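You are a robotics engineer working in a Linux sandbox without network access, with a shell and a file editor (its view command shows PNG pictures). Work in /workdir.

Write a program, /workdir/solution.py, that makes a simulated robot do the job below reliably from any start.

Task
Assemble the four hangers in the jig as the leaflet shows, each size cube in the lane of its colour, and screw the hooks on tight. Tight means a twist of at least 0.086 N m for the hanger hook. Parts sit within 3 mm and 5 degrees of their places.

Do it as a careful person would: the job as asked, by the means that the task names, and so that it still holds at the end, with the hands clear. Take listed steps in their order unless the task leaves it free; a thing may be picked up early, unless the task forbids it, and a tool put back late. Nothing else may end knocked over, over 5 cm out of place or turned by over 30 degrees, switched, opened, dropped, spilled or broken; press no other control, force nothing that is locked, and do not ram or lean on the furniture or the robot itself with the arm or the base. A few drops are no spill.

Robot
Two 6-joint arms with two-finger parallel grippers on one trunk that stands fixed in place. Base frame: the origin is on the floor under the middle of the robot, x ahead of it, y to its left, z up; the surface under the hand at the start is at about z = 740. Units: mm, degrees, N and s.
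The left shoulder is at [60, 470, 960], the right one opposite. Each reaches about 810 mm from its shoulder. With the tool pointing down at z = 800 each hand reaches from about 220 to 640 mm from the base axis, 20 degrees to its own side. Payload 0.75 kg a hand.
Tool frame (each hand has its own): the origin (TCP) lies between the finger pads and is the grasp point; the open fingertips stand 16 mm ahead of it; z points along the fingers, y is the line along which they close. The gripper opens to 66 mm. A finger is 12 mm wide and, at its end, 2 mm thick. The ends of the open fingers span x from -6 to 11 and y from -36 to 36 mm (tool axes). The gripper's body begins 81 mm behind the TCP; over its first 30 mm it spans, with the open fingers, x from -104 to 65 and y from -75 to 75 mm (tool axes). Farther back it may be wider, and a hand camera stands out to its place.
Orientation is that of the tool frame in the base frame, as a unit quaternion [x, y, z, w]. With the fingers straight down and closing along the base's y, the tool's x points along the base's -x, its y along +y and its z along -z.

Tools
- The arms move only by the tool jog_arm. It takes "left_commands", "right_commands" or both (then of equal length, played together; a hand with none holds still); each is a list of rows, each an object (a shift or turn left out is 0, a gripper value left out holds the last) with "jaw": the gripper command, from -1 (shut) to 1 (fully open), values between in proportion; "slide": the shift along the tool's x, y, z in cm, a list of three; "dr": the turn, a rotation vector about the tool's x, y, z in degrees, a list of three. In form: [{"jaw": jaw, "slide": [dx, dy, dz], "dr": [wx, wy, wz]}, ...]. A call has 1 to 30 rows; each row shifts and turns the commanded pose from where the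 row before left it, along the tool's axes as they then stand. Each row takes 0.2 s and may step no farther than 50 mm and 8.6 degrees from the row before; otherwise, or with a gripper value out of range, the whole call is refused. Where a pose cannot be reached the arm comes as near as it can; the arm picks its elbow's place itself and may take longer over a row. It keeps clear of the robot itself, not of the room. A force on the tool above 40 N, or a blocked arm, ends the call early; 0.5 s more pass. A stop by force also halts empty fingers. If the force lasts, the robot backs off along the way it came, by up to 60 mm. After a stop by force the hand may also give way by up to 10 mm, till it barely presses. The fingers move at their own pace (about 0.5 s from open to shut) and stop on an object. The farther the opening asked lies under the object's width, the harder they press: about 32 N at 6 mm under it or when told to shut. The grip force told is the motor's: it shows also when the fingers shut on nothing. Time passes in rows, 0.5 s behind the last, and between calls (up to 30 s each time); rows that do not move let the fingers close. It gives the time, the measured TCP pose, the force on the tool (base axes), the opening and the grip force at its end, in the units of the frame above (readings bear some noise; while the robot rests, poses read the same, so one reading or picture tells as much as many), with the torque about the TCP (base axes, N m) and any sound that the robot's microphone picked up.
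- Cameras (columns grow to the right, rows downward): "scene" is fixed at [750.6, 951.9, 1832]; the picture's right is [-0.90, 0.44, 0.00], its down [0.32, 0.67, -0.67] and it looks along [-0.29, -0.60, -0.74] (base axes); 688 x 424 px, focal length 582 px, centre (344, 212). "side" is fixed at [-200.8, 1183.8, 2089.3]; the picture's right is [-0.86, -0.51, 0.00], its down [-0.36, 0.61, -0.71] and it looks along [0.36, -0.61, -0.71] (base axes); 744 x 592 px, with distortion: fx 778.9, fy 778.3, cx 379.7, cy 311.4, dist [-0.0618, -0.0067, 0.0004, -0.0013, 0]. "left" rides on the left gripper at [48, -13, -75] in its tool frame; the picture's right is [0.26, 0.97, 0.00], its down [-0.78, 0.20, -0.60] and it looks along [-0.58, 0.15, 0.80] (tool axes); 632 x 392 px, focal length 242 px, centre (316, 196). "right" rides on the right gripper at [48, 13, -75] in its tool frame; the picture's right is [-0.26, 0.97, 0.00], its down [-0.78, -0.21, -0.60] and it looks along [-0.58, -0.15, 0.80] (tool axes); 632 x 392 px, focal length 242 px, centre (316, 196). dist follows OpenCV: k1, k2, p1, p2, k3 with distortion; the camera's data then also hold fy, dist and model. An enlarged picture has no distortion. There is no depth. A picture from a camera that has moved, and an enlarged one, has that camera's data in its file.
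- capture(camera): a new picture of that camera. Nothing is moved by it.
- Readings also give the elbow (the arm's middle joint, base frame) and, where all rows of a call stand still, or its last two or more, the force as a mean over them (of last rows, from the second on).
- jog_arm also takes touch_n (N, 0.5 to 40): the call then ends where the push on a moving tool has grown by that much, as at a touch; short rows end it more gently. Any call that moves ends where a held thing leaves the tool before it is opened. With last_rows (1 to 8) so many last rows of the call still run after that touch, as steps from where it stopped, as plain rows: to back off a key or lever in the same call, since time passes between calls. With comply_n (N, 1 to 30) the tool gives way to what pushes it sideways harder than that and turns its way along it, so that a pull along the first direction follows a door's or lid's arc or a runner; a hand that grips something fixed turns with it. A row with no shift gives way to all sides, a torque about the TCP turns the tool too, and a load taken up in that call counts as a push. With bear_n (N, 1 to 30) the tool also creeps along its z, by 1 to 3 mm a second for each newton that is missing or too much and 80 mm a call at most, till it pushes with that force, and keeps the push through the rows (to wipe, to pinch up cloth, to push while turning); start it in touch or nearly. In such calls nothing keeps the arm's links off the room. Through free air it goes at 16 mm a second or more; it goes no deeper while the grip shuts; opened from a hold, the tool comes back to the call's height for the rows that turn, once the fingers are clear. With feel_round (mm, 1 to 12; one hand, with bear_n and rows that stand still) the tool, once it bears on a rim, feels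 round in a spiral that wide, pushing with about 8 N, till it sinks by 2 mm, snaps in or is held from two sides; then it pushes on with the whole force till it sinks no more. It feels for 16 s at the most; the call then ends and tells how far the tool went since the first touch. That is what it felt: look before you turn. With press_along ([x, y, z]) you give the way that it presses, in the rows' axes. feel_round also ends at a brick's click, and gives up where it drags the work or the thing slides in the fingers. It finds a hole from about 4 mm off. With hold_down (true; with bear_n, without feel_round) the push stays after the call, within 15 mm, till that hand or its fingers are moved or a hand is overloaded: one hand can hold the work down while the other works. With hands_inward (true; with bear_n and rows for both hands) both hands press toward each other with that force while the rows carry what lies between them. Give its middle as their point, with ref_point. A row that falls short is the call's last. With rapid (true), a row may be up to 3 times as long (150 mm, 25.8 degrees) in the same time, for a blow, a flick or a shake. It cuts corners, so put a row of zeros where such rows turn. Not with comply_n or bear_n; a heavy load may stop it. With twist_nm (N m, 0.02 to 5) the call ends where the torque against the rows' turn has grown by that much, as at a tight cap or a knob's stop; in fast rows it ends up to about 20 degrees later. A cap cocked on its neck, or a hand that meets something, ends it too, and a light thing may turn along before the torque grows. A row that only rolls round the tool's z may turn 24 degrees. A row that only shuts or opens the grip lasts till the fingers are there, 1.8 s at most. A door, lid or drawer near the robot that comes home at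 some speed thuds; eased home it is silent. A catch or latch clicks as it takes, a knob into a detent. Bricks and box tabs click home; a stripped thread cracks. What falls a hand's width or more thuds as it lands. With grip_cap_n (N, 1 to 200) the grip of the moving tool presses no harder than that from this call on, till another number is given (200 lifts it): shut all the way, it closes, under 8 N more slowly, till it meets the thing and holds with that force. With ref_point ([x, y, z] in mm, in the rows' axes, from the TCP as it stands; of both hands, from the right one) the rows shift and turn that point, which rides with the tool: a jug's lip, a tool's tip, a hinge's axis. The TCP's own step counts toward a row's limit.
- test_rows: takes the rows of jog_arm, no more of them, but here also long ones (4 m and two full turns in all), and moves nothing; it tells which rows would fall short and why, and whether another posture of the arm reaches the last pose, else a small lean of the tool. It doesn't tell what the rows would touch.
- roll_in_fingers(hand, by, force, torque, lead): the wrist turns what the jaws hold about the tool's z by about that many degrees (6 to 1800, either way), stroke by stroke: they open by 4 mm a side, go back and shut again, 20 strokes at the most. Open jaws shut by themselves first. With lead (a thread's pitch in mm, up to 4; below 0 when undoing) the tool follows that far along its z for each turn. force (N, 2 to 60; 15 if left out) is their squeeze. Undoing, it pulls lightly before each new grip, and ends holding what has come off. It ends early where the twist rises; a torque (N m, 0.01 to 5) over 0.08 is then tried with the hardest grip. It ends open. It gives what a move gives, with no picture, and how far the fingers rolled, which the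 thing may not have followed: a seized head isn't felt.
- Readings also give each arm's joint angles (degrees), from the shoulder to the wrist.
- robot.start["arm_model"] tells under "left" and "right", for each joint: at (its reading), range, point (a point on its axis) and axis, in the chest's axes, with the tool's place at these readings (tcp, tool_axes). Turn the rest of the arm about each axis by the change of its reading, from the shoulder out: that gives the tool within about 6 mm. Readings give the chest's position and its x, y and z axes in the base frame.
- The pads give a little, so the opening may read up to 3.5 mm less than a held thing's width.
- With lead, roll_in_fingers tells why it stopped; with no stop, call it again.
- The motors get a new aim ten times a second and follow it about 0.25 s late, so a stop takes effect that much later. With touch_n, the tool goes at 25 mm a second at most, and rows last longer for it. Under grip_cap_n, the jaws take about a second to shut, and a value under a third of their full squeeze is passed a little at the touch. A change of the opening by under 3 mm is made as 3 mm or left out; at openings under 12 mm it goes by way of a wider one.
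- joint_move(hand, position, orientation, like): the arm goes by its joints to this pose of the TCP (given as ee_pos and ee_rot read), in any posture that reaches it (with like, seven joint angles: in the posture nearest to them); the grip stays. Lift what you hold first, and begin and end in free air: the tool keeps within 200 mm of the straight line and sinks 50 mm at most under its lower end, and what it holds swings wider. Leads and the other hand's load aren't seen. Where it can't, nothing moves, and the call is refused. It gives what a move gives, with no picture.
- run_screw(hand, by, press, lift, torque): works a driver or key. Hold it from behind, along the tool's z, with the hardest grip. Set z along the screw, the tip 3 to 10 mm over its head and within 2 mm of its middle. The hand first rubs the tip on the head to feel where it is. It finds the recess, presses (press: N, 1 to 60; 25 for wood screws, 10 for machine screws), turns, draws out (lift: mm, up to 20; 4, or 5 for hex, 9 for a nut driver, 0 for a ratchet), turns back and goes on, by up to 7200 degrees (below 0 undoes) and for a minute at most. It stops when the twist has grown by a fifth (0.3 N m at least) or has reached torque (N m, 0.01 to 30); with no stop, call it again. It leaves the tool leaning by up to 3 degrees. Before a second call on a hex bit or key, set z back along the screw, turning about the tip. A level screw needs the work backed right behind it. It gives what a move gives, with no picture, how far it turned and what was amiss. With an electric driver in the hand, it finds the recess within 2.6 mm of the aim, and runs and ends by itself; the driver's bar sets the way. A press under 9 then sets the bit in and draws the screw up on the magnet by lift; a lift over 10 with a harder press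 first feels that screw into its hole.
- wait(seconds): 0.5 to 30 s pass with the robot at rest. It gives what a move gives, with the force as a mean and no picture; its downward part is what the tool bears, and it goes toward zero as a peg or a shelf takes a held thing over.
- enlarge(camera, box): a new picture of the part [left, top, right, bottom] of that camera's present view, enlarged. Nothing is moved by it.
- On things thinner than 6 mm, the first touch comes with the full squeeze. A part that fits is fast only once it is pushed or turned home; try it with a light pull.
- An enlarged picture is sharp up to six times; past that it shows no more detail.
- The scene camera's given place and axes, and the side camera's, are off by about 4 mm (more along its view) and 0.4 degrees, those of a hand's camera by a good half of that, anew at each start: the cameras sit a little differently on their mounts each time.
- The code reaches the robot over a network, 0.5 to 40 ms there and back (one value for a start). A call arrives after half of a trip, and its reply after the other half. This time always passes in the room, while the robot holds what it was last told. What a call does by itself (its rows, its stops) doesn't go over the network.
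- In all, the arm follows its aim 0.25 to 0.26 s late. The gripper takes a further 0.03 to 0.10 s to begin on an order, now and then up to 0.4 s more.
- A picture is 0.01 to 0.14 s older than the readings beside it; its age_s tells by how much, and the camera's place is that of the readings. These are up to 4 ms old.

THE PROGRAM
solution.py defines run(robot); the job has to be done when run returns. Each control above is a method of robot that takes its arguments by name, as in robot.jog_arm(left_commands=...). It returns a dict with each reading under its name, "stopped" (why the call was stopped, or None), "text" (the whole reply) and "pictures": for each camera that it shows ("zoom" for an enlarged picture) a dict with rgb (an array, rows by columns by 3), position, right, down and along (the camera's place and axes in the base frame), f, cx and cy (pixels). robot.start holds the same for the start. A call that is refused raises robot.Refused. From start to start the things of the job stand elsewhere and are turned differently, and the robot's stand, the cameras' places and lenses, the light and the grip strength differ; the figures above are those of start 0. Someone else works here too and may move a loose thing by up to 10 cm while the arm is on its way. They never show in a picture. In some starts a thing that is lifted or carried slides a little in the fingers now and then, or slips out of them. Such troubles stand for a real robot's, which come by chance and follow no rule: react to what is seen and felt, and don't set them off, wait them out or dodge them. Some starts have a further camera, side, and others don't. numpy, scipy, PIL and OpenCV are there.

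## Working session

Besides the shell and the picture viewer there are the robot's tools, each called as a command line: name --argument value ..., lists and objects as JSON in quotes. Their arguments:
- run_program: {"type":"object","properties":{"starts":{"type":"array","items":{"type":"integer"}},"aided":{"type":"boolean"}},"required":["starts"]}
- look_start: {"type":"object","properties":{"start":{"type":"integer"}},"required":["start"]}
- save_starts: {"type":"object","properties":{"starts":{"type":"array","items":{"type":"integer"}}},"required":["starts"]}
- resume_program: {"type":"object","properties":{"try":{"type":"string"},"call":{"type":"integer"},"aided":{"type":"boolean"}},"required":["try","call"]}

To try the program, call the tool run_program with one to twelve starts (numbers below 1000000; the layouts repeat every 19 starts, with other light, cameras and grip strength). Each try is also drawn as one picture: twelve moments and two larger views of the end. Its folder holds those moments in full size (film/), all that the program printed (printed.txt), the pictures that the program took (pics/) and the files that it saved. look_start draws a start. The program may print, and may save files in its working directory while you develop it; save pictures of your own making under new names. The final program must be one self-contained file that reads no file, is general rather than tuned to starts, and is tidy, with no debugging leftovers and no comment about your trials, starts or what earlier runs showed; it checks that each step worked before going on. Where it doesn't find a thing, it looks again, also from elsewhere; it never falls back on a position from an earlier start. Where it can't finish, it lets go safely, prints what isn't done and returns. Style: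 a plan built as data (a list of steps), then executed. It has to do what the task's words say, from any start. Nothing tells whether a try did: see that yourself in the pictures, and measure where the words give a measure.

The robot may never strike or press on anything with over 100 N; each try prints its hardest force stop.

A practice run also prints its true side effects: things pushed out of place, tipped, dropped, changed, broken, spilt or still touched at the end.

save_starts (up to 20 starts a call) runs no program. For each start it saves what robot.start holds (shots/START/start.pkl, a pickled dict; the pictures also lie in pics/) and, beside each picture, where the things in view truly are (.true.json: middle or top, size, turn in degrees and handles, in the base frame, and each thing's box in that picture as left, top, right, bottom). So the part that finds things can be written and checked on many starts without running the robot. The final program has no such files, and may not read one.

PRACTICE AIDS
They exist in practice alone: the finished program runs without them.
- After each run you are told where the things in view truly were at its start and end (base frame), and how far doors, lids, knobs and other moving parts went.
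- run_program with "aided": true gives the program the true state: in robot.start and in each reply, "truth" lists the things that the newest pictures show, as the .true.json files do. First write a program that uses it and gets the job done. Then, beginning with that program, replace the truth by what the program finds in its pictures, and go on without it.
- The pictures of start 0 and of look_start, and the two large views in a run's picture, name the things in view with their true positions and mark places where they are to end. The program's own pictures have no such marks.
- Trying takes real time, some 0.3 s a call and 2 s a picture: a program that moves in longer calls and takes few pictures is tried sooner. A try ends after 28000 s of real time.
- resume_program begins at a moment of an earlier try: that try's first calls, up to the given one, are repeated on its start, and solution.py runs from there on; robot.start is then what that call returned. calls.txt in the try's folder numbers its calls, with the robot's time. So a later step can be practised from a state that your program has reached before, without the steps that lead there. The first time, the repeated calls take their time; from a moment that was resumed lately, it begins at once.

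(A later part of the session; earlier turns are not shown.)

```bash
cd /workdir; cat src/36_strays.py; cat src/65_eyes.py
```

```text
# ---------------------------------------------------------------- finding parts that lie anyhow

def cores(kind, colour):
    """Points well inside a part, by their paint."""
    if kind == 'cube':
        return {colour: np.array([(0, 0, 0), *product((-5.5, 5.5), repeat=3)])}
    if kind == 'hook':
        return {'chrome': skeleton([(0, 0, 0)] + HOOK_WIRE, 5)[0]}
    if kind == 'bar':
        return {'wood': np.array(list(product((-4, 4), np.linspace(-121, 121, 12), (3, 9)))),
                'chrome': skeleton([(0, 0, 18), (0, 0, STUD_TOP)], 6)[0]}
    return {'wood': np.array([(x, y, np.interp(abs(y), YOKE[:, 0], YOKE[:, edge]) + inward) for x in (-4, 4)
                              for y in np.linspace(-120, 120, 17) for edge, inward in ((1, 3.5), (2, -3.5))])}


def drawn(view, things):
    """The depth and the paint of what is known to stand in each pixel."""
    depths, paints = np.full(view.size[::-1], math.inf), np.full(view.size[::-1], 'beyond')
    for thing, piece in [(thing, piece) for thing in [view.fingers, *things] for piece in thing.pieces if piece.paint != 'hole']:
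        corners = apply(thing.pose, piece.corners)
        if view.depth(corners).max() < 5:
            continue
        hull, mask = cv2.convexHull(np.round(view.project(corners)).astype(np.int32)), np.zeros(depths.shape, np.uint8)
        width = 2 * (piece.radius + 1.5 * (piece.paint not in ('', 'tray'))) * view.f / max(view.depth(corners).mean(), 60)
        rows, columns = np.nonzero(cv2.polylines(cv2.fillConvexPoly(mask, hull, 1), [hull], True, 1, 1 + int(width)))
        depth = Obstacles([fixture(thing.pose, piece)]).passage(view.eye, view.eye + view.rays(np.c_[columns, rows]))[0][0]
        depth = np.clip(depth, view.depth(corners).min() - piece.radius, view.depth(corners).max()) - (piece.paint not in ('', 'tray'))
        front = depth < depths[rows, columns]
        depths[rows[front], columns[front]], paints[rows[front], columns[front]] = depth[front], piece.paint
    return depths, paints


def streaks(view, width):
    """How much each pixel stands out as part of something narrower than the width (pixels): as paler, and as darker."""
    pale, disc = np.log(view.blurred(0.6).min(2) + 25), cv2.getStructuringElement(cv2.MORPH_ELLIPSE, (int(width) | 1,) * 2)
    return [cv2.GaussianBlur(cv2.morphologyEx(pale, way, disc), (0, 0), width / 8) for way in (cv2.MORPH_TOPHAT, cv2.MORPH_BLACKHAT)]


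def hints(view, paint, paints, scale):
    """From -1 to 1: how much each pixel speaks for an unknown thing of that paint. The scale is in pixels a millimetre."""
    if paint == 'chrome':
        paler, darker = streaks(view, 7 * scale)
        found = np.maximum(ramp(paler, 0.08, 0.35), ramp(paler + darker, 0.06, 0.22) * (paints == 'tray'))
        return np.minimum(1.5 * found - 0.5, ~np.isin(paints, ('chrome', 'thread', 'cone', 'label')))
    faint = 0.5 * ramp(sum(streaks(view, 24 * scale)), 0.1, 0.3) * (paints == ('beyond' if paint == 'wood' else paint))
    alike = np.isin(paints, (paint, 'yellow', 'beyond') if paint == 'wood' else paint)
    return np.minimum(2 * likeness(view.blurred(0.8), paint) - 1, np.where(alike, faint, 1))


class Traces:
    """What the views say of each point in a block of space: above zero for an unknown thing of a paint, below zero against."""

    def __init__(self, sights, floors, paint, low, high, spacing):
        self.low, self.spacing = low, spacing
        self.points = np.stack(np.meshgrid(*[np.arange(a, b, spacing, np.float32) for a, b in zip(low, high)], indexing='ij'), -1)
        self.values = np.zeros(self.points.shape[:3], np.float32)
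        for view, (depths, paints) in sights:
            found = hints(view, paint, paints, view.f / np.linalg.norm((low + high) / 2 - view.eye))
            for points, values in zip(self.points, self.values):
                pixels = view.project(points)
                columns, rows = np.moveaxis(np.clip(pixels + 0.5, 0, view.size - 1).astype(int), -1, 0)
                values += found[rows, columns] * (view.shows(pixels) & (view.depth(points) < depths[rows, columns] + 3))
        for points, values in zip(self.points, self.values):
            values[:] = np.where(floors.distances(points.reshape(-1, 3)).reshape(values.shape) < -2.5, -5, np.clip(values, -2, 3.5))

    def at(self, points):
        index = np.clip(np.round((points - self.low) / self.spacing).astype(int), 0, np.array(self.values.shape) - 1)
        return self.values[index[..., 0], index[..., 1], index[..., 2]]

    def seeds(self, count, random):
        weights = np.maximum(self.values.ravel() - 0.3, 0).astype(float) ** 4 + 1e-9
        return self.points.reshape(-1, 3)[random.choice(len(weights), count, p=weights / weights.sum())]


def frames_along(directions, random):
    """Rotations that take z to the directions, each with a chance roll."""
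    z = unit(directions)
    x = unit(np.cross(z, random.normal(size=z.shape)))
    return np.stack([x, np.cross(z, x), z], -1)


def stray_poses(views, things, floors, kind, colour, low, high):
    """Poses between low and high at which the views may show a part that is not among the things, the likeliest first."""
    sights, marks = [(view, drawn(view, things)) for view in views], cores(kind, colour)
    spacing, random = max(np.prod(high - low) / 1.5e6, 1.5 ** 3) ** (1 / 3), np.random.default_rng(0)
    traces = {paint: Traces(sights, floors, paint, low, high, spacing) for paint in marks}

    def scores(R, p):
        return sum(traces[paint].at(points @ R.swapaxes(-1, -2) + p[..., None, :]).sum(-1)
                   for paint, points in marks.items()) / sum(map(len, marks.values()))

    paint, points = next(iter(marks.items()))
    (a, b), (u, v) = traces[paint].seeds(600000, random).reshape(2, -1, 3), random.choice(points, (2, 300000))
    span = np.linalg.norm(v - u, axis=1)
    fitting = np.flatnonzero((abs(np.linalg.norm(b - a, axis=1) - span) < 4) & (span > 0.3 * span.max()))[:30000]
    a, b, u, v = a[fitting], b[fitting], u[fitting], v[fitting]
    R = frames_along(b - a, random) @ frames_along(v - u, random).swapaxes(1, 2)
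    p, middle, extent = a - np.einsum('nij,nj->ni', R, u), points.mean(0), np.ptp(np.concatenate(list(marks.values())), axis=0)
    levers = np.maximum(np.roll(extent, 1), np.roll(extent, 2)) / 2
    for count, step in zip((400, 300, 200, 150, 100, 80, 60, 60, 60, 60), 5 * 0.82 ** np.arange(10)):
        best = np.argsort(-scores(R, p))[:count]
        jolts = random.normal(size=(len(best), 40, 6)) * step * np.linspace(0, 1.5, 40)[:, None]
        turned = R[best, None] @ Rotation.from_rotvec((jolts[..., 3:] / levers).reshape(-1, 3)).as_matrix().reshape(-1, 40, 3, 3)
        moved = (p[best] + R[best] @ middle)[:, None] + jolts[..., :3] - turned @ middle
        kept = np.arange(len(best)), scores(turned, moved).argmax(1)
        R, p = turned[kept], moved[kept]
    given = []
    for score, T in sorted(zip(scores(R, p), map(pose, R, p)), key=lambda pair: -pair[0]):
        places = apply(T, np.concatenate(list(marks.values())))
        if score > 0.4 and all(np.linalg.norm(places[:, None] - old, axis=2).min(1).max() > 7 for old in given):
            given.append(places)
            log('     guess', round(score, 2), T[:3, 3], T[:3, 2])
            yield T


# ---------------------------------------------------------------- looking

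PADS = TIP - 5 * UP         # where a part lies between the fingers, in the tool frame
CLOSE_UPS = {'bar': ((0, 0, 70), 70), 'yoke': ((0, 0, 52), 55), 'cube': ((0, 0, 0), 40), 'hook': ((0, 0, 14), 48)}


def among(point, places):
    return np.linalg.norm(places - point, axis=1).min() < 15


def neighbours(part):
    """The poses of the parts that would stand next to this one in its rack."""
    step = np.array([0, 68, 0] if part.kind == 'hook' else [55, 0, 0])
    return [part.pose @ pose(p=side * step) for side in (-1, 1)]


def squared(grip, hold, up):
    """A frame between the pads, with its z against the way that the part would slide; and the hold, set square to the pads."""
    if grip.stem:
        up = unit(hold[:3, 2] * (1, 0, 1))
        turn = swing(hold[:3, 2], up)
    else:
        turn = swing(hold[:3, :3] @ grip.pose[:3, 1], np.array([0.0, 1.0, 0.0]))
    return pose(rot_y(math.atan2(up[0], up[2])), PADS), pose(turn, PADS - turn @ PADS) @ hold


def solid(part):
    """The pieces of a part that show whichever way up it is."""
    return part.pieces[:1] if part.kind == 'cube' else part.pieces


def look_alikes(kind, T):
    """The pose, and those that are easily mistaken for it."""
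    return [T @ A for A in spins(2 if kind == 'hook' else 1)]


def shown(fit, part):
    """Whether enough of the outline is found for the part to be there."""
    return fit.share > {'bar': 0.48, 'yoke': 0.39, 'cube': 0.36, 'hook': 0.46}[part.kind] and fit.agreeing > 15


def refit(part, starts, stands, spread):
    """The best fit of the part to some views, each with its screens, from any of the starts; and the pose that it gives.

    The spread is in level axes through the part's origin."""
    found = []
    for T in starts:
        level = flat_pose(T[:3, 3], 0)
        fit = track([Sight(view, level, screens) for view, screens in stands], [piece.moved(inv(level) @ T) for piece in solid(part)], spread)
        found.append((fit, nudged(level, fit.nudge) @ inv(level) @ T))
    return max(found, key=lambda pair: pair[0].agreeing - 0.4 * pair[0].sought)


class Eyes:
    """Finds and measures things with the cameras on the hands."""

    def __init__(self, cell):
        self.cell = cell

    def screens(self, arm, *but):
        """What may hide a thing from the arm's camera."""
        return self.cell.around(arm, self.cell.unknown, *but) + ([] if arm.load in but else arm.carried())

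    def pictures(self, arm, kind, T):
        point, span = CLOSE_UPS[kind]
        return [look(arm, apply(T, point), span)] + ([] if kind == 'cube' else [look(arm)])

    def tour(self, arm, options, marks, count, but=None, axis=np.zeros(3)):
        """Visits some of the postures: each time the one that shows the most marks, or shows them from a new side.

        With an axis, only the sides round that axis count."""
        frame, fingers = View(arm.whole_view, arm.lens), Obstacles([arm.fingers(np.eye(4))])
        room, sights, rays = Obstacles(self.screens(arm, *[but] * bool(but))), [], []
        for T in map(arm.tool, options):
            local, eye = apply(inv(T), marks), apply(T, frame.eye)
            sights.append((frame.shows(frame.project(local), 15) & ~fingers.hide(frame.eye, local) & ~room.hide(eye, marks))
                         * ramp(np.linalg.norm(marks - eye, axis=1), 520, 300))
            rays.append(unit((marks - eye) @ (np.eye(3) - np.outer(axis, axis))))
        worth = np.array(sights)
        while count and worth.sum() > 0:
            best = int(np.argmax(worth.sum(1) / (5 + np.linalg.norm(options - arm.q, axis=1))))
            worth[best] = 0
            try:
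                path = self.cell.route(arm, options[best])
            except Trouble:
                continue
            log('   tour', len(options), round(sights[best].mean(), 2), apply(arm.tool(options[best]), frame.eye))
            worth *= 1 - sights[best] * (1 - 0.55 * ramp(np.linalg.norm(rays - rays[best], axis=2), 0.2, 0.9))
            count -= 1
            arm.travel(path)
            yield

    def scout(self, arm, low, high, count):
        """Pictures of a patch of the table."""
        cell = self.cell
        cell.make_room(arm)
        arm.jaws(66)
        options = cell.free_views(arm, [q for target in cell.ground(area(low + 40, high, 90)) for q in viewpoints(
            arm, target, (0,), (0, 18, 36), (-40, 0, 40), (290,))])
        for _ in self.tour(arm, options, cell.ground(area(low, high, 30)) + 12 * UP, count):
            yield look(arm)

    def vacant(self, points):
        """Which of the points are clear of all that is known."""
        return self.cell.scenery(self.cell.unknown).distances(points) > 3

    def spot(self, arm, views, kind, colour, places):
        """The parts of that kind that the views show and that are not known yet."""
        if kind == 'cube':
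            yield from self.spot_cubes(arm, views[-1], colour, places)
            return
        (line, _), _, _, height = SKELETONS[kind]
        guesses = [T for thing in self.cell.things if thing.kind == kind for T in neighbours(thing)]
        guesses += islice(scan(views, kind, places[self.vacant(places + height * UP)]), 8)
        while guesses:
            T = guesses.pop(0)
            if among(T[:3, 3], places) and self.vacant(apply(T, line[abs(line[:, 1]) < 85])).all():
                part = Thing(kind, T)
                fit, part.pose = refit(part, look_alikes(kind, T), [(view, self.screens(arm)) for view in views],
                                       (3, 4, 1, 0.3, 0.3, 8 if kind == 'hook' else 2.5))
                if fit.share > 0.5:
                    log('   spot', kind, T[:3, 3], round(fit.share, 2), fit.sought)
                if fit.share > 0.57 and fit.agreeing > 30:
                    guesses[:0] = neighbours(part)
                    yield part

    def spot_cubes(self, arm, view, colour, places):
        tried = []
        for middle, size in blobs(view, colour, TRAY_Z + 8):
            for _ in range(2):
                middle = view.hit(view.project(middle), self.cell.ground(middle[None])[0, 2] + 8)
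            if (150 < size < 900 and all(np.linalg.norm(middle - other) > 10 for other in tried) and len(tried) < 4
                    and among(middle, places) and self.vacant(middle[None] + 9 * UP)[0]):
                tried.append(middle)
                T = measure_cube(look(arm, middle, 45), colour, middle, self.screens(arm))
                log('   spot cube', colour, middle, size, T is not None and T[:3, 2])
                if T is not None:
                    yield Thing('cube', T, colour)

    def search(self, arm, wanted, low, high, count):
        """Looks over a patch of the table for parts, given by kind and colour. Those found leave the list and are given."""
        low, high = np.array(low, float), np.array(high, float)
        places, views, found = self.cell.ground(area(low, high, 3)), [], []
        for view in self.scout(arm, low, high, count) if wanted else ():
            views.append(view)
            for kind, colour in dict.fromkeys(wanted):
                for part in islice(self.spot(arm, views[-4:], kind, colour, places), wanted.count((kind, colour))):
                    wanted.remove((kind, colour))
                    found.append(part)
                    self.cell.things.append(part)
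            if not wanted:
                break
        return found

    def survey(self):
        """Finds the parts: the bars and cubes with the left arm, the yokes and hooks with the right one."""
        cell, side = self.cell, self.cell.jig.place[1]
        cell.things = [thing for thing in cell.things if thing.kind in ('fixture', 'jig')]
< truncated lines 276-311 >
...(3, 1):
            starts = [T for T in starts if cell.floors().clearance(apply(T, inner)) > -2 - doubt]
            if len(stands) < 2 or not starts:
                return False
            turn = doubt * {'cube': 3, 'hook': 2}.get(part.kind, 1.3)
            fit, part.pose = refit(part, starts, stands, (doubt, doubt, doubt, turn, turn, turn))
            starts = [part.pose]
        log('   examine', part.kind, part.place, part.pose[:3, 2], round(fit.share, 2), fit.sought)
        if part.kind == 'cube':
            views = [view for view, _ in stands]
            part.pose = way_up(views, part.pose, part.colour)
            log('     faces', [round(face_score(view, part.pose, part.colour), 2) for view in views], part.pose[:3, 2])
            if not coloured(views, part.pose, part.colour) or max(face_score(view, part.pose, part.colour) for view in views) < 0.55:
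                return False
        return fit.share > (0.47 if part.kind == 'hook' else 0.55) and fit.agreeing > 40

    def find_stray(self, views, kind, colour, low, high):
        """Looks for an unknown part of that kind in the views of a patch of the table. Tells whether it has been found."""
        cell, rated = self.cell, []
        known = cell.backdrop()
        for T in islice(stray_poses(views, known, cell.floors(), kind, colour, np.r_[low - 60, TABLE_Z - 4], np.r_[high + 60, 900]), 5):
            part, turn = Thing(kind, T, colour, astray=True), 3 if kind in ('bar', 'yoke') else 6
            fit, part.pose = refit(part, [T], [(view, known) for view in views], (3, 3, 3, turn, turn, turn))
            log('   stray', kind, part.place, round(fit.share, 2), fit.sought)
            rated += [(fit.agreeing - 0.4 * fit.sought, part)] * (fit.share > 0.4)
        for _, part in sorted(rated, key=lambda pair: -pair[0])[:3]:
            if self.examine(part):
                cell.things.append(part)
                return True
        return False

    def gone(self, views):
        """Forgets the loose parts that the views should show but do not, and gives their kinds and colours."""
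        missed = []
        for part in self.cell.loose():
            screens = [thing for thing in self.cell.backdrop() if thing is not part]
            fit, _ = refit(part, [part.pose], [(view, screens) for view in views], (1.5, 1.5, 1, 1, 1, 1))
            if fit.sought > 80:
                log('   still there', part.kind, round(fit.share, 2), fit.sought)
            if fit.sought > 80 and fit.share < 0.42:
                self.cell.things.remove(part)
                missed.append((part.kind, part.colour))
        return missed

    def seek(self, kind, colour, near):
        """Looks for a part round the place where it was last, then in the jig, then all over. Tells whether it is found."""
        cell, views, wanted = self.cell, [], [(kind, colour)]
        arms = sorted(cell.arms, key=lambda arm: np.linalg.norm(arm.shoulder - near))
        patches = [(arms[0], near[:2] - 130, near[:2] + 130, 6), (arms[0], near[:2] - 220, near[:2] + 220, 7)]
        patches += [(arm, cell.jig.place[:2] - 140, cell.jig.place[:2] + 140, 5) for arm in arms]
        patches += [(arm, *np.sort([(215, a), (740, b)] * np.array([1, np.sign(arm.shoulder[1])]), axis=0), 6)
                    for arm in arms for a, b in ((-60, 260), (240, 595))]
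        for arm, low, high, count in patches:
            low, high = np.clip([low, high], (215, -600), (760, 600))
            fresh = list(self.scout(arm, low, high, count))
            wanted += self.gone(fresh) if fresh and not views else []
            views += fresh
            wanted = [sort for sort in wanted if not (fresh and self.find_stray(views[-10:], *sort, low, high))]
            if (kind, colour) not in wanted:
                return True
        log('   NOT FOUND', kind, colour)
        return False

    def lose(self, part):
        """Forgets a part that is not where it was, and looks for it."""
        self.cell.things.remove(part)
        self.seek(part.kind, part.colour, part.place)

    def measure(self, arm, part, spread, *but):
        """Corrects the pose of a part that lies still, from where the arm is. Tells whether the part is there."""
        views, screens = self.pictures(arm, part.kind, part.pose), self.screens(arm, part, *but)
        fit, T = refit(part, look_alikes(part.kind, part.pose), [(view, screens) for view in views], spread)
        log('   measure', part.kind, fit.nudge[:3], fit.nudge[3:] / RAD, round(fit.share, 2), fit.sought, 'FLIP' * bool(gap(T, part.pose)[1] > 2))
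        if not shown(fit, part) or part.colour and not coloured(views, T, part.colour):
            return False
        part.pose = way_up(views, T, part.colour) if part.kind == 'cube' else T
        return True

    def measure_hook(self, arm, hook):
        """Corrects the pose of a hook on its stud, however it is turned. Tells whether the hook is there."""
        stands = [(view, self.screens(arm, hook)) for view in self.pictures(arm, 'hook', hook.pose)]
        T = refit(fixture(hook.pose, *hook.pieces[:2]), [hook.pose], stands, (2.5, 2.5, 1, 0.3, 0.3, 0.1))[1]
        fit, T = refit(hook, [T @ A for A in spins(18)], stands, (0.7, 0.7, 0.7, 1, 1, 8))
        log('   hook seen', T[:3, 3] - hook.place, round(wrap(yaw_of(T) - yaw_of(hook.pose)) / RAD), round(fit.share, 2), fit.sought)
        if fit.share > 0.55:
            hook.pose = flat_pose(T[:3, 3], yaw_of(T))
        return fit.share > 0.55

    def stays(self, arm, part, hanger):
        """Whether a part is still where it has just been fitted. A yoke's outline merges with that of its bar."""
        under = [hanger['bar']] if part.kind == 'yoke' else []
        whole = fixture(part.pose, *solid(part), *[piece.moved(inv(part.pose) @ bar.pose) for bar in under for piece in bar.pieces])
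        stands = [(view, self.screens(arm, part, *under)) for view in self.pictures(arm, part.kind, part.pose)]
        fit, T = refit(whole, [part.pose], stands, (2.1, 2.1, 1.5, 1.5, 1.5, 2))
        log('   stays', part.kind, fit.nudge[:3], fit.nudge[3:] / RAD, round(fit.share, 2), fit.sought)
        return shown(fit, part) and all(abs(T[:3, 3] - part.place) < (9, 9, 5.5))

    def skew(self, cube):
        """By how much a fitted cube is turned from square, as seen from above past its hook."""
        cell, starts, angles = self.cell, [cube.pose @ pose(rot_z(angle)) for angle in degrees(-36, 36, 12)], []
        for arm in reversed(cell.arms):
            cell.make_room(arm)
            arm.jaws(66)
            options = cell.free_views(arm, viewpoints(arm, cube.place, range(-40, 41, 20), (10, 22, 34), (-50, 0, 50), (190, 240)))
            for _ in self.tour(arm, options, apply(cube.pose, ring(11, 8, 8)), 4, cube):
                fit, T = refit(cube, starts, [(look(arm, cube.place, 40), self.screens(arm, cube))], (2, 2, 1, 0.5, 0.5, 5))
                angles += [wrap(yaw_of(T) - yaw_of(cell.jig.pose), math.pi / 2)] * (fit.share > 0.5 and fit.agreeing > 30)
                log('   skew', round(wrap(yaw_of(T) - yaw_of(self.cell.jig.pose), math.pi / 2) / RAD, 1), round(fit.share, 2), fit.sought)
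                if len(angles) == 2 and np.ptp(angles) < 1.5 * RAD:
                    break
            if len(angles) > 1:
                return np.median(angles)
        raise Trouble('the cube is not to be seen under its hook')

    def check_hold(self, arm):
        """Measures how the part lies in the fingers: as it was taken, or slid down by more or less."""
        part, grip = arm.load, arm.grip
        views, screens = self.pictures(arm, part.kind, arm.tcp @ arm.hold), self.screens(arm, part)

        def trial(hold, drop, across, down, turn):
            frame, hold = squared(grip, hold, arm.tcp[2, :3])
            local = raised(inv(frame) @ hold, -drop)
            spread = np.array([across, 0.45, down, 0.5, turn, 4 if grip.stem else 0.5]) + (not grip.fine) * np.array([1, 0.5, 1, 3, 2, 4])
            fit = track([Sight(view, arm.tcp @ frame, screens) for view in views], [piece.moved(local) for piece in part.pieces], spread)
            return fit, nudged(frame, fit.nudge) @ local

        still = trial(arm.grasp, 0, 0.7, 0.7, 0.7)
        slides = [trial(arm.grasp, *guess) for guess in ((4, 1, 3, 3), (11, 1.5, 3.5, 5), (19, 2, 3.5, 7))]
        if gap(arm.grasp, arm.hold)[0] > 3:
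            slides.append(trial(arm.hold, 0, 1.5, 2, 3))
        slid = max(slides, key=lambda pair: pair[0].score)
        fit, hold = slid if slid[0].score > still[0].score + 0.08 else still
        log('   hold', part.kind, (inv(arm.grasp) @ hold)[:3, 3], rotvec((inv(arm.grasp) @ hold)[:3, :3]) / RAD, round(still[0].share, 2), round(slid[0].share, 2), fit.sought, arm.opening, 'SLID' * (fit is slid[0]))
        if fit.share > 0.42:
            arm.hold = hold

    def sight_jig(self, arm, view, T):
        """Where the view shows the jig, if that is near T; else None."""
        jig, mounted = self.cell.jig, self.cell.mounted()
        for kinds, spread in (((Sight,), (5, 5, 3, 0.2, 0.2, 1.5)), ((Sight, LabelSight), (1.5, 1.5, 1.5, 0.2, 0.2, 0.5))):
            screens = self.screens(arm, jig, *mounted) + [fixture(T, *jig.pieces[1:])]
            screens += [Thing(part.kind, T @ inv(jig.pose) @ part.pose) for part in mounted]
            fit = track([kind(view, T, screens) for kind in kinds], PATCHES, spread)
            T = nudged(T, fit.nudge)
        log('   jig seen', (inv(jig.pose) @ T)[:3, 3], rotvec((inv(jig.pose) @ T)[:3, :3]) / RAD, round(fit.share, 2), fit.sought)
        return T if fit.share > 0.6 and fit.agreeing > 40 else None

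    def watch(self, arm):
        """Has the idle hand's camera tell how the held bar stands to the jig, and corrects the hold by that."""
        cell, jig, part = self.cell, self.cell.jig, arm.load
        idle, T = cell.other(arm), arm.tcp @ arm.hold
        ends = apply(T, [(0, y, 8) for y in (-122, 122)])
        marks = np.r_[np.tile(ends, (4, 1)), apply(T, [(0, 0, 20), (0, 0, 40)]),
                      apply(jig.pose, [(x + 15, y, 2) for x in LANES.values() for y in (-60, 35, 85)])]
        idle.jaws(66)
        options = cell.free_views(idle, viewpoints(idle, (T[:3, 3] + jig.place) / 2, range(-60, 76, 15), (30, 42, 54),
                                                   (-50, -20, 20, 50), (230, 280, 330)), 45)
        stands = []
        for _ in self.tour(idle, options, marks, 4, part, T[:3, 1]):
            whole = look(idle)
            seen = self.sight_jig(idle, whole, jig.pose)
            if seen is not None:
                screens = self.screens(idle, part)
                middle = fixture(T, box((-15, 15), (-100, 100), (-8, 20)))
                stands.append((seen, [(whole, screens)] + [(look(idle, end, 80), screens + [middle])
                                                           for end in ends if whole.shows(whole.project(end), 10)]))
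            if len(stands) == 2:
                break
        else:
            raise Trouble('the jig is not to be seen')
        cell.move_jig(between(stands[0][0], stands[1][0], 0.5))
        sights = [Sight(view, seen @ inv(jig.pose) @ T, screens) for seen, views in stands for view, screens in views]
        for spread in ((3, 3, 3, 1.5, 1.5, 1.5), (7, 7, 8, 3, 7, 3)):
            fit = track(sights, part.pieces, spread, 96)
            log('   watch', fit.nudge[:3], fit.nudge[3:] / RAD, round(fit.share, 2), fit.sought)
            if fit.share > 0.5:
                arm.hold = nudged(arm.hold, fit.nudge)
                return
        raise Trouble('the bar is not to be seen over the jig')

    def measure_stud(self, arm, hanger):
        """How the stud's tip is displaced from where it is thought to be, seen past the held part from two sides."""
        bar, cube = hanger['bar'], hanger.get('cube')
        tip, above, frame = raised(bar.pose, STUD_TOP), arm.tcp, View(arm.whole_view, arm.lens)
        carried, room = Obstacles([arm.fingers(np.eye(4)), Thing(arm.load.kind, arm.hold)]), self.cell.obstacles(arm)
        marks = apply(tip, np.r_[ring(5, 1, 8), ring(5, -8, 8)])
        stands = [T for step in product(range(-48, 49, 8), range(-48, 49, 8), (2, 18)) for T in [shifted(above, step)]
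                  if frame.shows(frame.project(local := apply(inv(T), marks)), 20).all() and not carried.hide(frame.eye, local).any()
                  and arm.joints(T) is not None and room.clearance(arm.points(T), 6) >= 6]
        if not stands:
            raise Trouble('the stud is hidden')
        rays = unit(tip[:3, 3] - np.array([apply(T, frame.eye) for T in stands]))
        ways = np.array([gap(T, above)[0] for T in stands])
        merits = np.minimum(abs(np.cross(rays[:, None], rays)[..., 2]), 0.24) - 0.002 * (ways[:, None] + ways)
        views = []
        for index in divmod(int(merits.argmax()), len(stands)):
            arm.glide(stands[index], step=14, rest=2)
            views.append((look(arm, tip[:3, 3] - 9 * UP, 36), self.screens(arm, bar, cube)))
        log('   pair', len(stands), round(merits.max(), 2), ways[list(divmod(int(merits.argmax()), len(stands)))])
        start, doubts = tip, (2, 5)
        if cube:
            fit = track([Sight(view, cube.pose, screens) for view, screens in views], cube.pieces[:1], (3, 3, 1.5, 0.3, 0.3, 4))
            log('   cube under', fit.nudge[:3], fit.nudge[3:] / RAD, round(fit.share, 2), fit.sought)
            if fit.share > 0.4:
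                start, doubts = shifted(tip, cube.pose[:3, :3] @ fit.nudge[:3]), (0.6, 2)
        stud = [rod((0, 0, -24), (0, 0, -10), 2.5), bar.pieces[-1].moved(pose(p=-STUD_TOP * UP))]
        sights = [Sight(view, start, screens + [cube] * bool(cube)) for view, screens in views]
        for doubt in doubts:
            fit = track(sights, stud, (doubt, doubt, 0.8, 1, 1, 0.01))
            log('   stud', fit.nudge[:3], fit.nudge[3:] / RAD, round(fit.share, 2), fit.sought, len(sights))
            if fit.share > 0.4:
                return nudged(start, fit.nudge)[:3, 3] - tip[:3, 3]
        raise Trouble('the stud is not to be seen')

    def measure_jig(self):
        """Finds the jig anew, in case it has moved: two views have to agree."""
        cell, jig, found = self.cell, self.cell.jig, []
        for arm in sorted(cell.arms, key=lambda arm: np.linalg.norm(arm.shoulder - jig.place)):
            middle = apply(jig.pose, (0, 40, 0))[:2]
            for view in self.scout(arm, middle - 125, middle + 125, 5):
                T = self.sight_jig(arm, view, match_jig(view, jig.pose))
                for other in found if T is not None else ():
                    if gap(T, other)[0] < 6:
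                        cell.move_jig(between(T, other, 0.5))
                        log('   jig', jig.place, yaw_of(jig.pose) / RAD)
                        return
                found += [T] * (T is not None)
        raise Trouble('the jig is not to be seen')
```

```bash
cd /workdir; sed -n 156,202p src/65_eyes.py; cat src/50_cell.py
```

```text
    def survey(self):
        """Finds the parts: the bars and cubes with the left arm, the yokes and hooks with the right one."""
        cell, side = self.cell, self.cell.jig.place[1]
        cell.things = [thing for thing in cell.things if thing.kind in ('fixture', 'jig')]
        bars = self.search(cell.left, [('bar', '')] * 4, (300, side + 130), (690, side + 470), 6)
        if len(bars) < 4:
            raise Trouble('not all bars are to be seen')
        middle = np.mean([bar.place for bar in bars], axis=0) * (1, 1, 0)
        cell.bench = Thing('bench', flat_pose(middle, np.median([wrap(yaw_of(bar.pose), math.pi) for bar in bars])))
        cell.things.append(cell.bench)
        wanted = [('cube', colour) for colour in COLOURS]
        self.search(cell.left, wanted, (210, side + 130), (740, 560), 8)
        others = [('yoke', '')] * 4
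        yokes = self.search(cell.right, others, *apply(cell.bench.pose, [(-110, -735, 0), (110, -480, 0)])[:, :2], 8)
        if len(yokes) == 4:
            way = middle - np.mean([yoke.place for yoke in yokes], axis=0)
            cell.bench.pose = flat_pose(middle, math.atan2(-way[0], way[1]))
        others += [('hook', '')] * 4
        self.search(cell.right, others, *apply(cell.bench.pose, [(-210, -745, 0), (-110, -470, 0)])[:, :2], 8)
        if cell.unknown in cell.things:
            cell.things.remove(cell.unknown)
        log('bench', middle, yaw_of(cell.bench.pose) / RAD, 'missing', wanted + others)

    def examine(self, part):
        """Looks closely at what may be a part that lies anyhow, and corrects its pose. Tells whether it is that part."""
        cell, inner = self.cell, np.concatenate(list(cores(part.kind, part.colour).values()))
        points = apply(part.pose, inner)
        middle, span = points.mean(0), 1.1 * np.linalg.norm(np.ptp(points, axis=0)) + 28
        options = {arm: list(viewpoints(arm, middle, (-50, -25, 0, 25, 50), (0, 20, 40), (-50, 0, 50), (190, 250))) for arm in cell.arms}
        arm = max(cell.arms, key=lambda arm: len(options[arm]))
        cell.make_room(arm)
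        arm.jaws(66)
        clear = [q for q in cell.free_views(arm, options[arm]) if Obstacles([part]).clearance(arm.bulk(q)) > 35]
        stands = [(look(arm, middle, span), self.screens(arm)) for _ in self.tour(arm, clear, points, 3)]
        starts = look_alikes(part.kind, part.pose)
        if part.kind == 'cube':
            starts += [flat_pose(part.place, yaw) for yaw in degrees(0, 60, 30)]
        if part.kind == 'bar':
            starts += [part.pose @ pose(p=6 * UP) @ pose(rot_y(roll)) @ pose(p=-6 * UP) for roll in degrees(15, 345, 15)]
        for doubt in (3, 1):
            starts = [T for T in starts if cell.floors().clearance(apply(T, inner)) > -2 - doubt]
            if len(stands) < 2 or not starts:
                return False
            turn = doubt * {'cube': 3, 'hook': 2}.get(part.kind, 1.3)
            fit, part.pose = refit(part, starts, stands, (doubt, doubt, doubt, turn, turn, turn))
            starts = [part.pose]


# ---------------------------------------------------------------- the workplace

class Cell:
    """What is known of the workplace, and moves that keep clear of it."""

    def __init__(self, robot):
        self.robot = robot
        self.left, self.right = self.arms = [Arm(robot, 'left'), Arm(robot, 'right')]
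        self.things = [fixture(np.eye(4), box((0, 1200), (-900, 900), (0, TABLE_Z)),
                               box((-200, 182), (-610, 610), (0, 838)),
                               *[box(*[(c - 62, c + 62) for c in arm.shoulder[:2]], (838, 960)) for arm in self.arms])]
        self.unknown = fixture(np.eye(4), box((0, 1200), (-900, 900), (0, 850)), box((660, 1200), (-420, 220), (0, 1000)))
        self.things.append(self.unknown)
        self.jig = self.bench = None
        self.jig_yaw = 0.0      # as it was found
        self.hangers = {colour: {} for colour in COLOURS}       # the parts that are in place, by kind

    def mounted(self):
        return [part for hanger in self.hangers.values() for part in hanger.values()]

    def move_jig(self, T):
        """Takes note that the jig, and what it holds, is at another place."""
        shift = flat_pose((*T[:2, 3], FLOOR_Z), yaw_of(T)) @ inv(self.jig.pose)
        for thing in [self.jig] + self.mounted():
            thing.pose = shift @ thing.pose

    def ground(self, places):
        """The places, set down on the table, the tray or the jig's floor."""
        heights = np.full(len(places), TABLE_Z if self.bench else TRAY_Z)
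        for thing, top in ((self.bench, TRAY_Z), (self.jig, FLOOR_Z)):
            if thing:
                corners, local = thing.pieces[0].corners, apply(inv(thing.pose), places)
                heights[((local > corners.min(0) - 4) & (local < corners.max(0) + 4))[:, :2].all(1)] = top
        return np.c_[places[:, :2], heights]

    def floors(self):
        return Obstacles([fixture(self.bench.pose, *self.bench.pieces[:2]), fixture(self.jig.pose, self.jig.pieces[0])])

    def rested(self, part):
        """The part's pose, with its lowest point on the ground if it is near it; a cube's with a face flat on it."""
        T, up = part.pose, max(np.r_[part.pose[:3, :3].T, -part.pose[:3, :3].T], key=lambda axis: axis[2])
        if part.kind == 'cube' and up[2] > math.cos(8 * RAD):
            T = pose(swing(up, UP) @ T[:3, :3], part.place)
        rise = self.ground(part.place[None])[0, 2] - apply(T, part_points(part.kind))[:, 2].min()
        return raised(T, rise) if abs(rise) < 4 else part.pose

    def way_out(self, part):
        """How far the part has to go straight up to be clear of everything."""
        room, points = self.scenery(part), apply(part.pose, part_points(part.kind))
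        return next((rise for rise in range(25, 100, 6) if room.clearance(points + rise * UP, 8) > 7), 100)

    def buried(self, part):
        """Whether another part lies over this one."""
        room, points = self.scenery(part), apply(part.pose, part_points(part.kind))
        return min(room.clearance(points + rise * UP, 1) for rise in range(8, 40, 6)) < -3.5

    def loose(self):
        return [thing for thing in self.things if thing.kind in HANDLING and thing not in self.mounted()]

    def backdrop(self):
        """All that is known to be in the pictures, with the paint of the tray and of the jig's floor."""
        return ([thing for thing in self.things if thing.kind not in ('fixture', 'bench')]
                + [fixture(self.bench.pose, *TRAY), fixture(self.jig.pose, *PATCHES, *STICKERS)])

    def other(self, arm):
        return self.right if arm is self.left else self.left

    def scenery(self, *but):
        return Obstacles([thing for thing in self.things if thing not in but])

    def around(self, arm, *but):
        """Everything that the arm may hit, the other arm included."""
        other = self.other(arm)
        return [thing for thing in self.things if thing not in (arm.load, other.load, *but)] + other.body() + (
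            [] if other.load in but else other.carried())

    def obstacles(self, arm, *but):
        return Obstacles(self.around(arm, *but))

    def detours(self, arm, goal):
        """Lists of postures on the way to the goal: ever higher arches, and ever wider swerves."""
        ends, arches, swerves = [(q, arm.tool(q)[2, 3]) for q in (arm.q, goal)], [], []
        for rise in (0, 20, 40, 60, 80, 100, 125, 150, 200, 250, 310):
            top = min(z for _, z in ends) + rise
            via = [arm.lifted(q, top - z) for q, z in ends if top > z]
            if all(q is not None for q in via):
                arches.append(via)
        random = np.random.default_rng(0)
        for spread in np.linspace(8, 30, 120) * RAD:
            swerve, rise = random.normal(size=6) * spread, random.uniform(20, 120)
            first, last = (arm.lifted(q, rise) for q, _ in ends)
            if first is not None and last is not None:
                swerves.append([first, np.clip((first + last) / 2 + swerve, *arm.limits.T), last])
        return arches, swerves

    def route(self, arm, goal):
        """The most direct way to the goal that keeps clear of everything, as joint vectors."""
        room = self.obstacles(arm)
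        ends = [(arm.tool(q), room.clearance(arm.bulk(q))) for q in (arm.q, goal)]

        def clear(q):
            margin = min([ample] + [0.8 * tight - 1 + 0.2 * gap(arm.tool(q), T)[0] for T, tight in ends])
            return room.clearance(arm.bulk(q), 27) > margin

        arches, swerves = self.detours(arm, goal)
        for ample, via in [*product((26, 16), arches), *product((20, 12), swerves), *product((8,), arches)]:
            path = []
            for a, b in zip([arm.q] + via, via + [goal]):
                length, angle = gap(arm.tool(a), arm.tool(b))
                path += [a + share * (b - a) for share in eased(max(length / 36, angle / (7 * RAD), abs(b - a).max() / (9 * RAD)))]
            if all(map(clear, via + path + [(a + b) / 2 for a, b in zip([arm.q] + path, path)])):
                return path
        raise Trouble(f'no clear way for the {arm.side} arm')

    def travel(self, arm, goal):
        arm.travel(self.route(arm, goal))

    def park(self, arm):
        side = np.sign(arm.shoulder[1])
        T = pose(hand_axes(0, 0), (arm.shoulder[0] + 260, arm.shoulder[1] - 30 * side, 1030))
        if gap(arm.tcp, T)[0] > 20:
            self.travel(arm, arm.posture(T))

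    def make_room(self, arm):
        if not self.other(arm).load:
            self.park(self.other(arm))

    def free_views(self, arm, postures, margin=30):
        room = self.obstacles(arm)
        return [q for q in postures if arm.strain(q) < 0.7 and room.clearance(arm.bulk(q), margin) >= margin]

    def find_jig(self, arm):
        """Looks round from above till the empty jig is seen."""
        for heading, reach in product((50, 35, 65), (470, 380)):
            R = hand_axes(-np.sign(arm.shoulder[1]) * heading * RAD, 10 * RAD)
            self.travel(arm, arm.joints(pose(R, (arm.shoulder + reach * unit(-R[:, 0] * (1, 1, 0))) * (1, 1, 0) + 990 * UP)))
            view = look(arm)
            found = measure_empty_jig(view)
            if found:
                return sighting(arm, view, *found), found[0]
        raise Trouble('the jig is not to be seen')

    def calibrate(self):
        """Finds the jig, and from pictures of it how the hands truly stand at given readings."""
        self.jig = self.jig or Thing('jig', np.eye(4))
        sightings = []
        for arm in self.arms:
            self.park(arm)
            arm.reset_aim()
        for arm in reversed(self.arms):
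            first, rough = self.find_jig(arm)
            own = [first]
            jig = adjust(own, rough)[0]
            options = self.free_views(arm, viewpoints(arm, apply(jig, (0, 25, 0)), (-40, -20, 0, 20, 40), (10, 22, 34, 46),
                                                      (-50, -25, 0, 25, 50), (240, 310)), 25)
            visited = [arm.q]
            while len(own) < 8 and len(visited) < 15:
                spread = np.array([min(np.linalg.norm(q - old) for old in visited) for q in options])
                near = np.array([np.linalg.norm(q - arm.q) for q in options])
                visited.append(options[int(np.argmax(spread - 0.35 * near))])
                self.travel(arm, visited[-1])
                view = look(arm)
                found = measure_empty_jig(view)
                if found:
                    own.append(sighting(arm, view, *found))
                    jig = adjust(own, jig)[0]
            self.park(arm)
            sightings += own
        self.jig.pose, misfits = adjust(sightings, jig)
        log('misfits', misfits.round(1))
        self.jig_yaw = yaw_of(self.jig.pose)
        self.things.append(self.jig)
```

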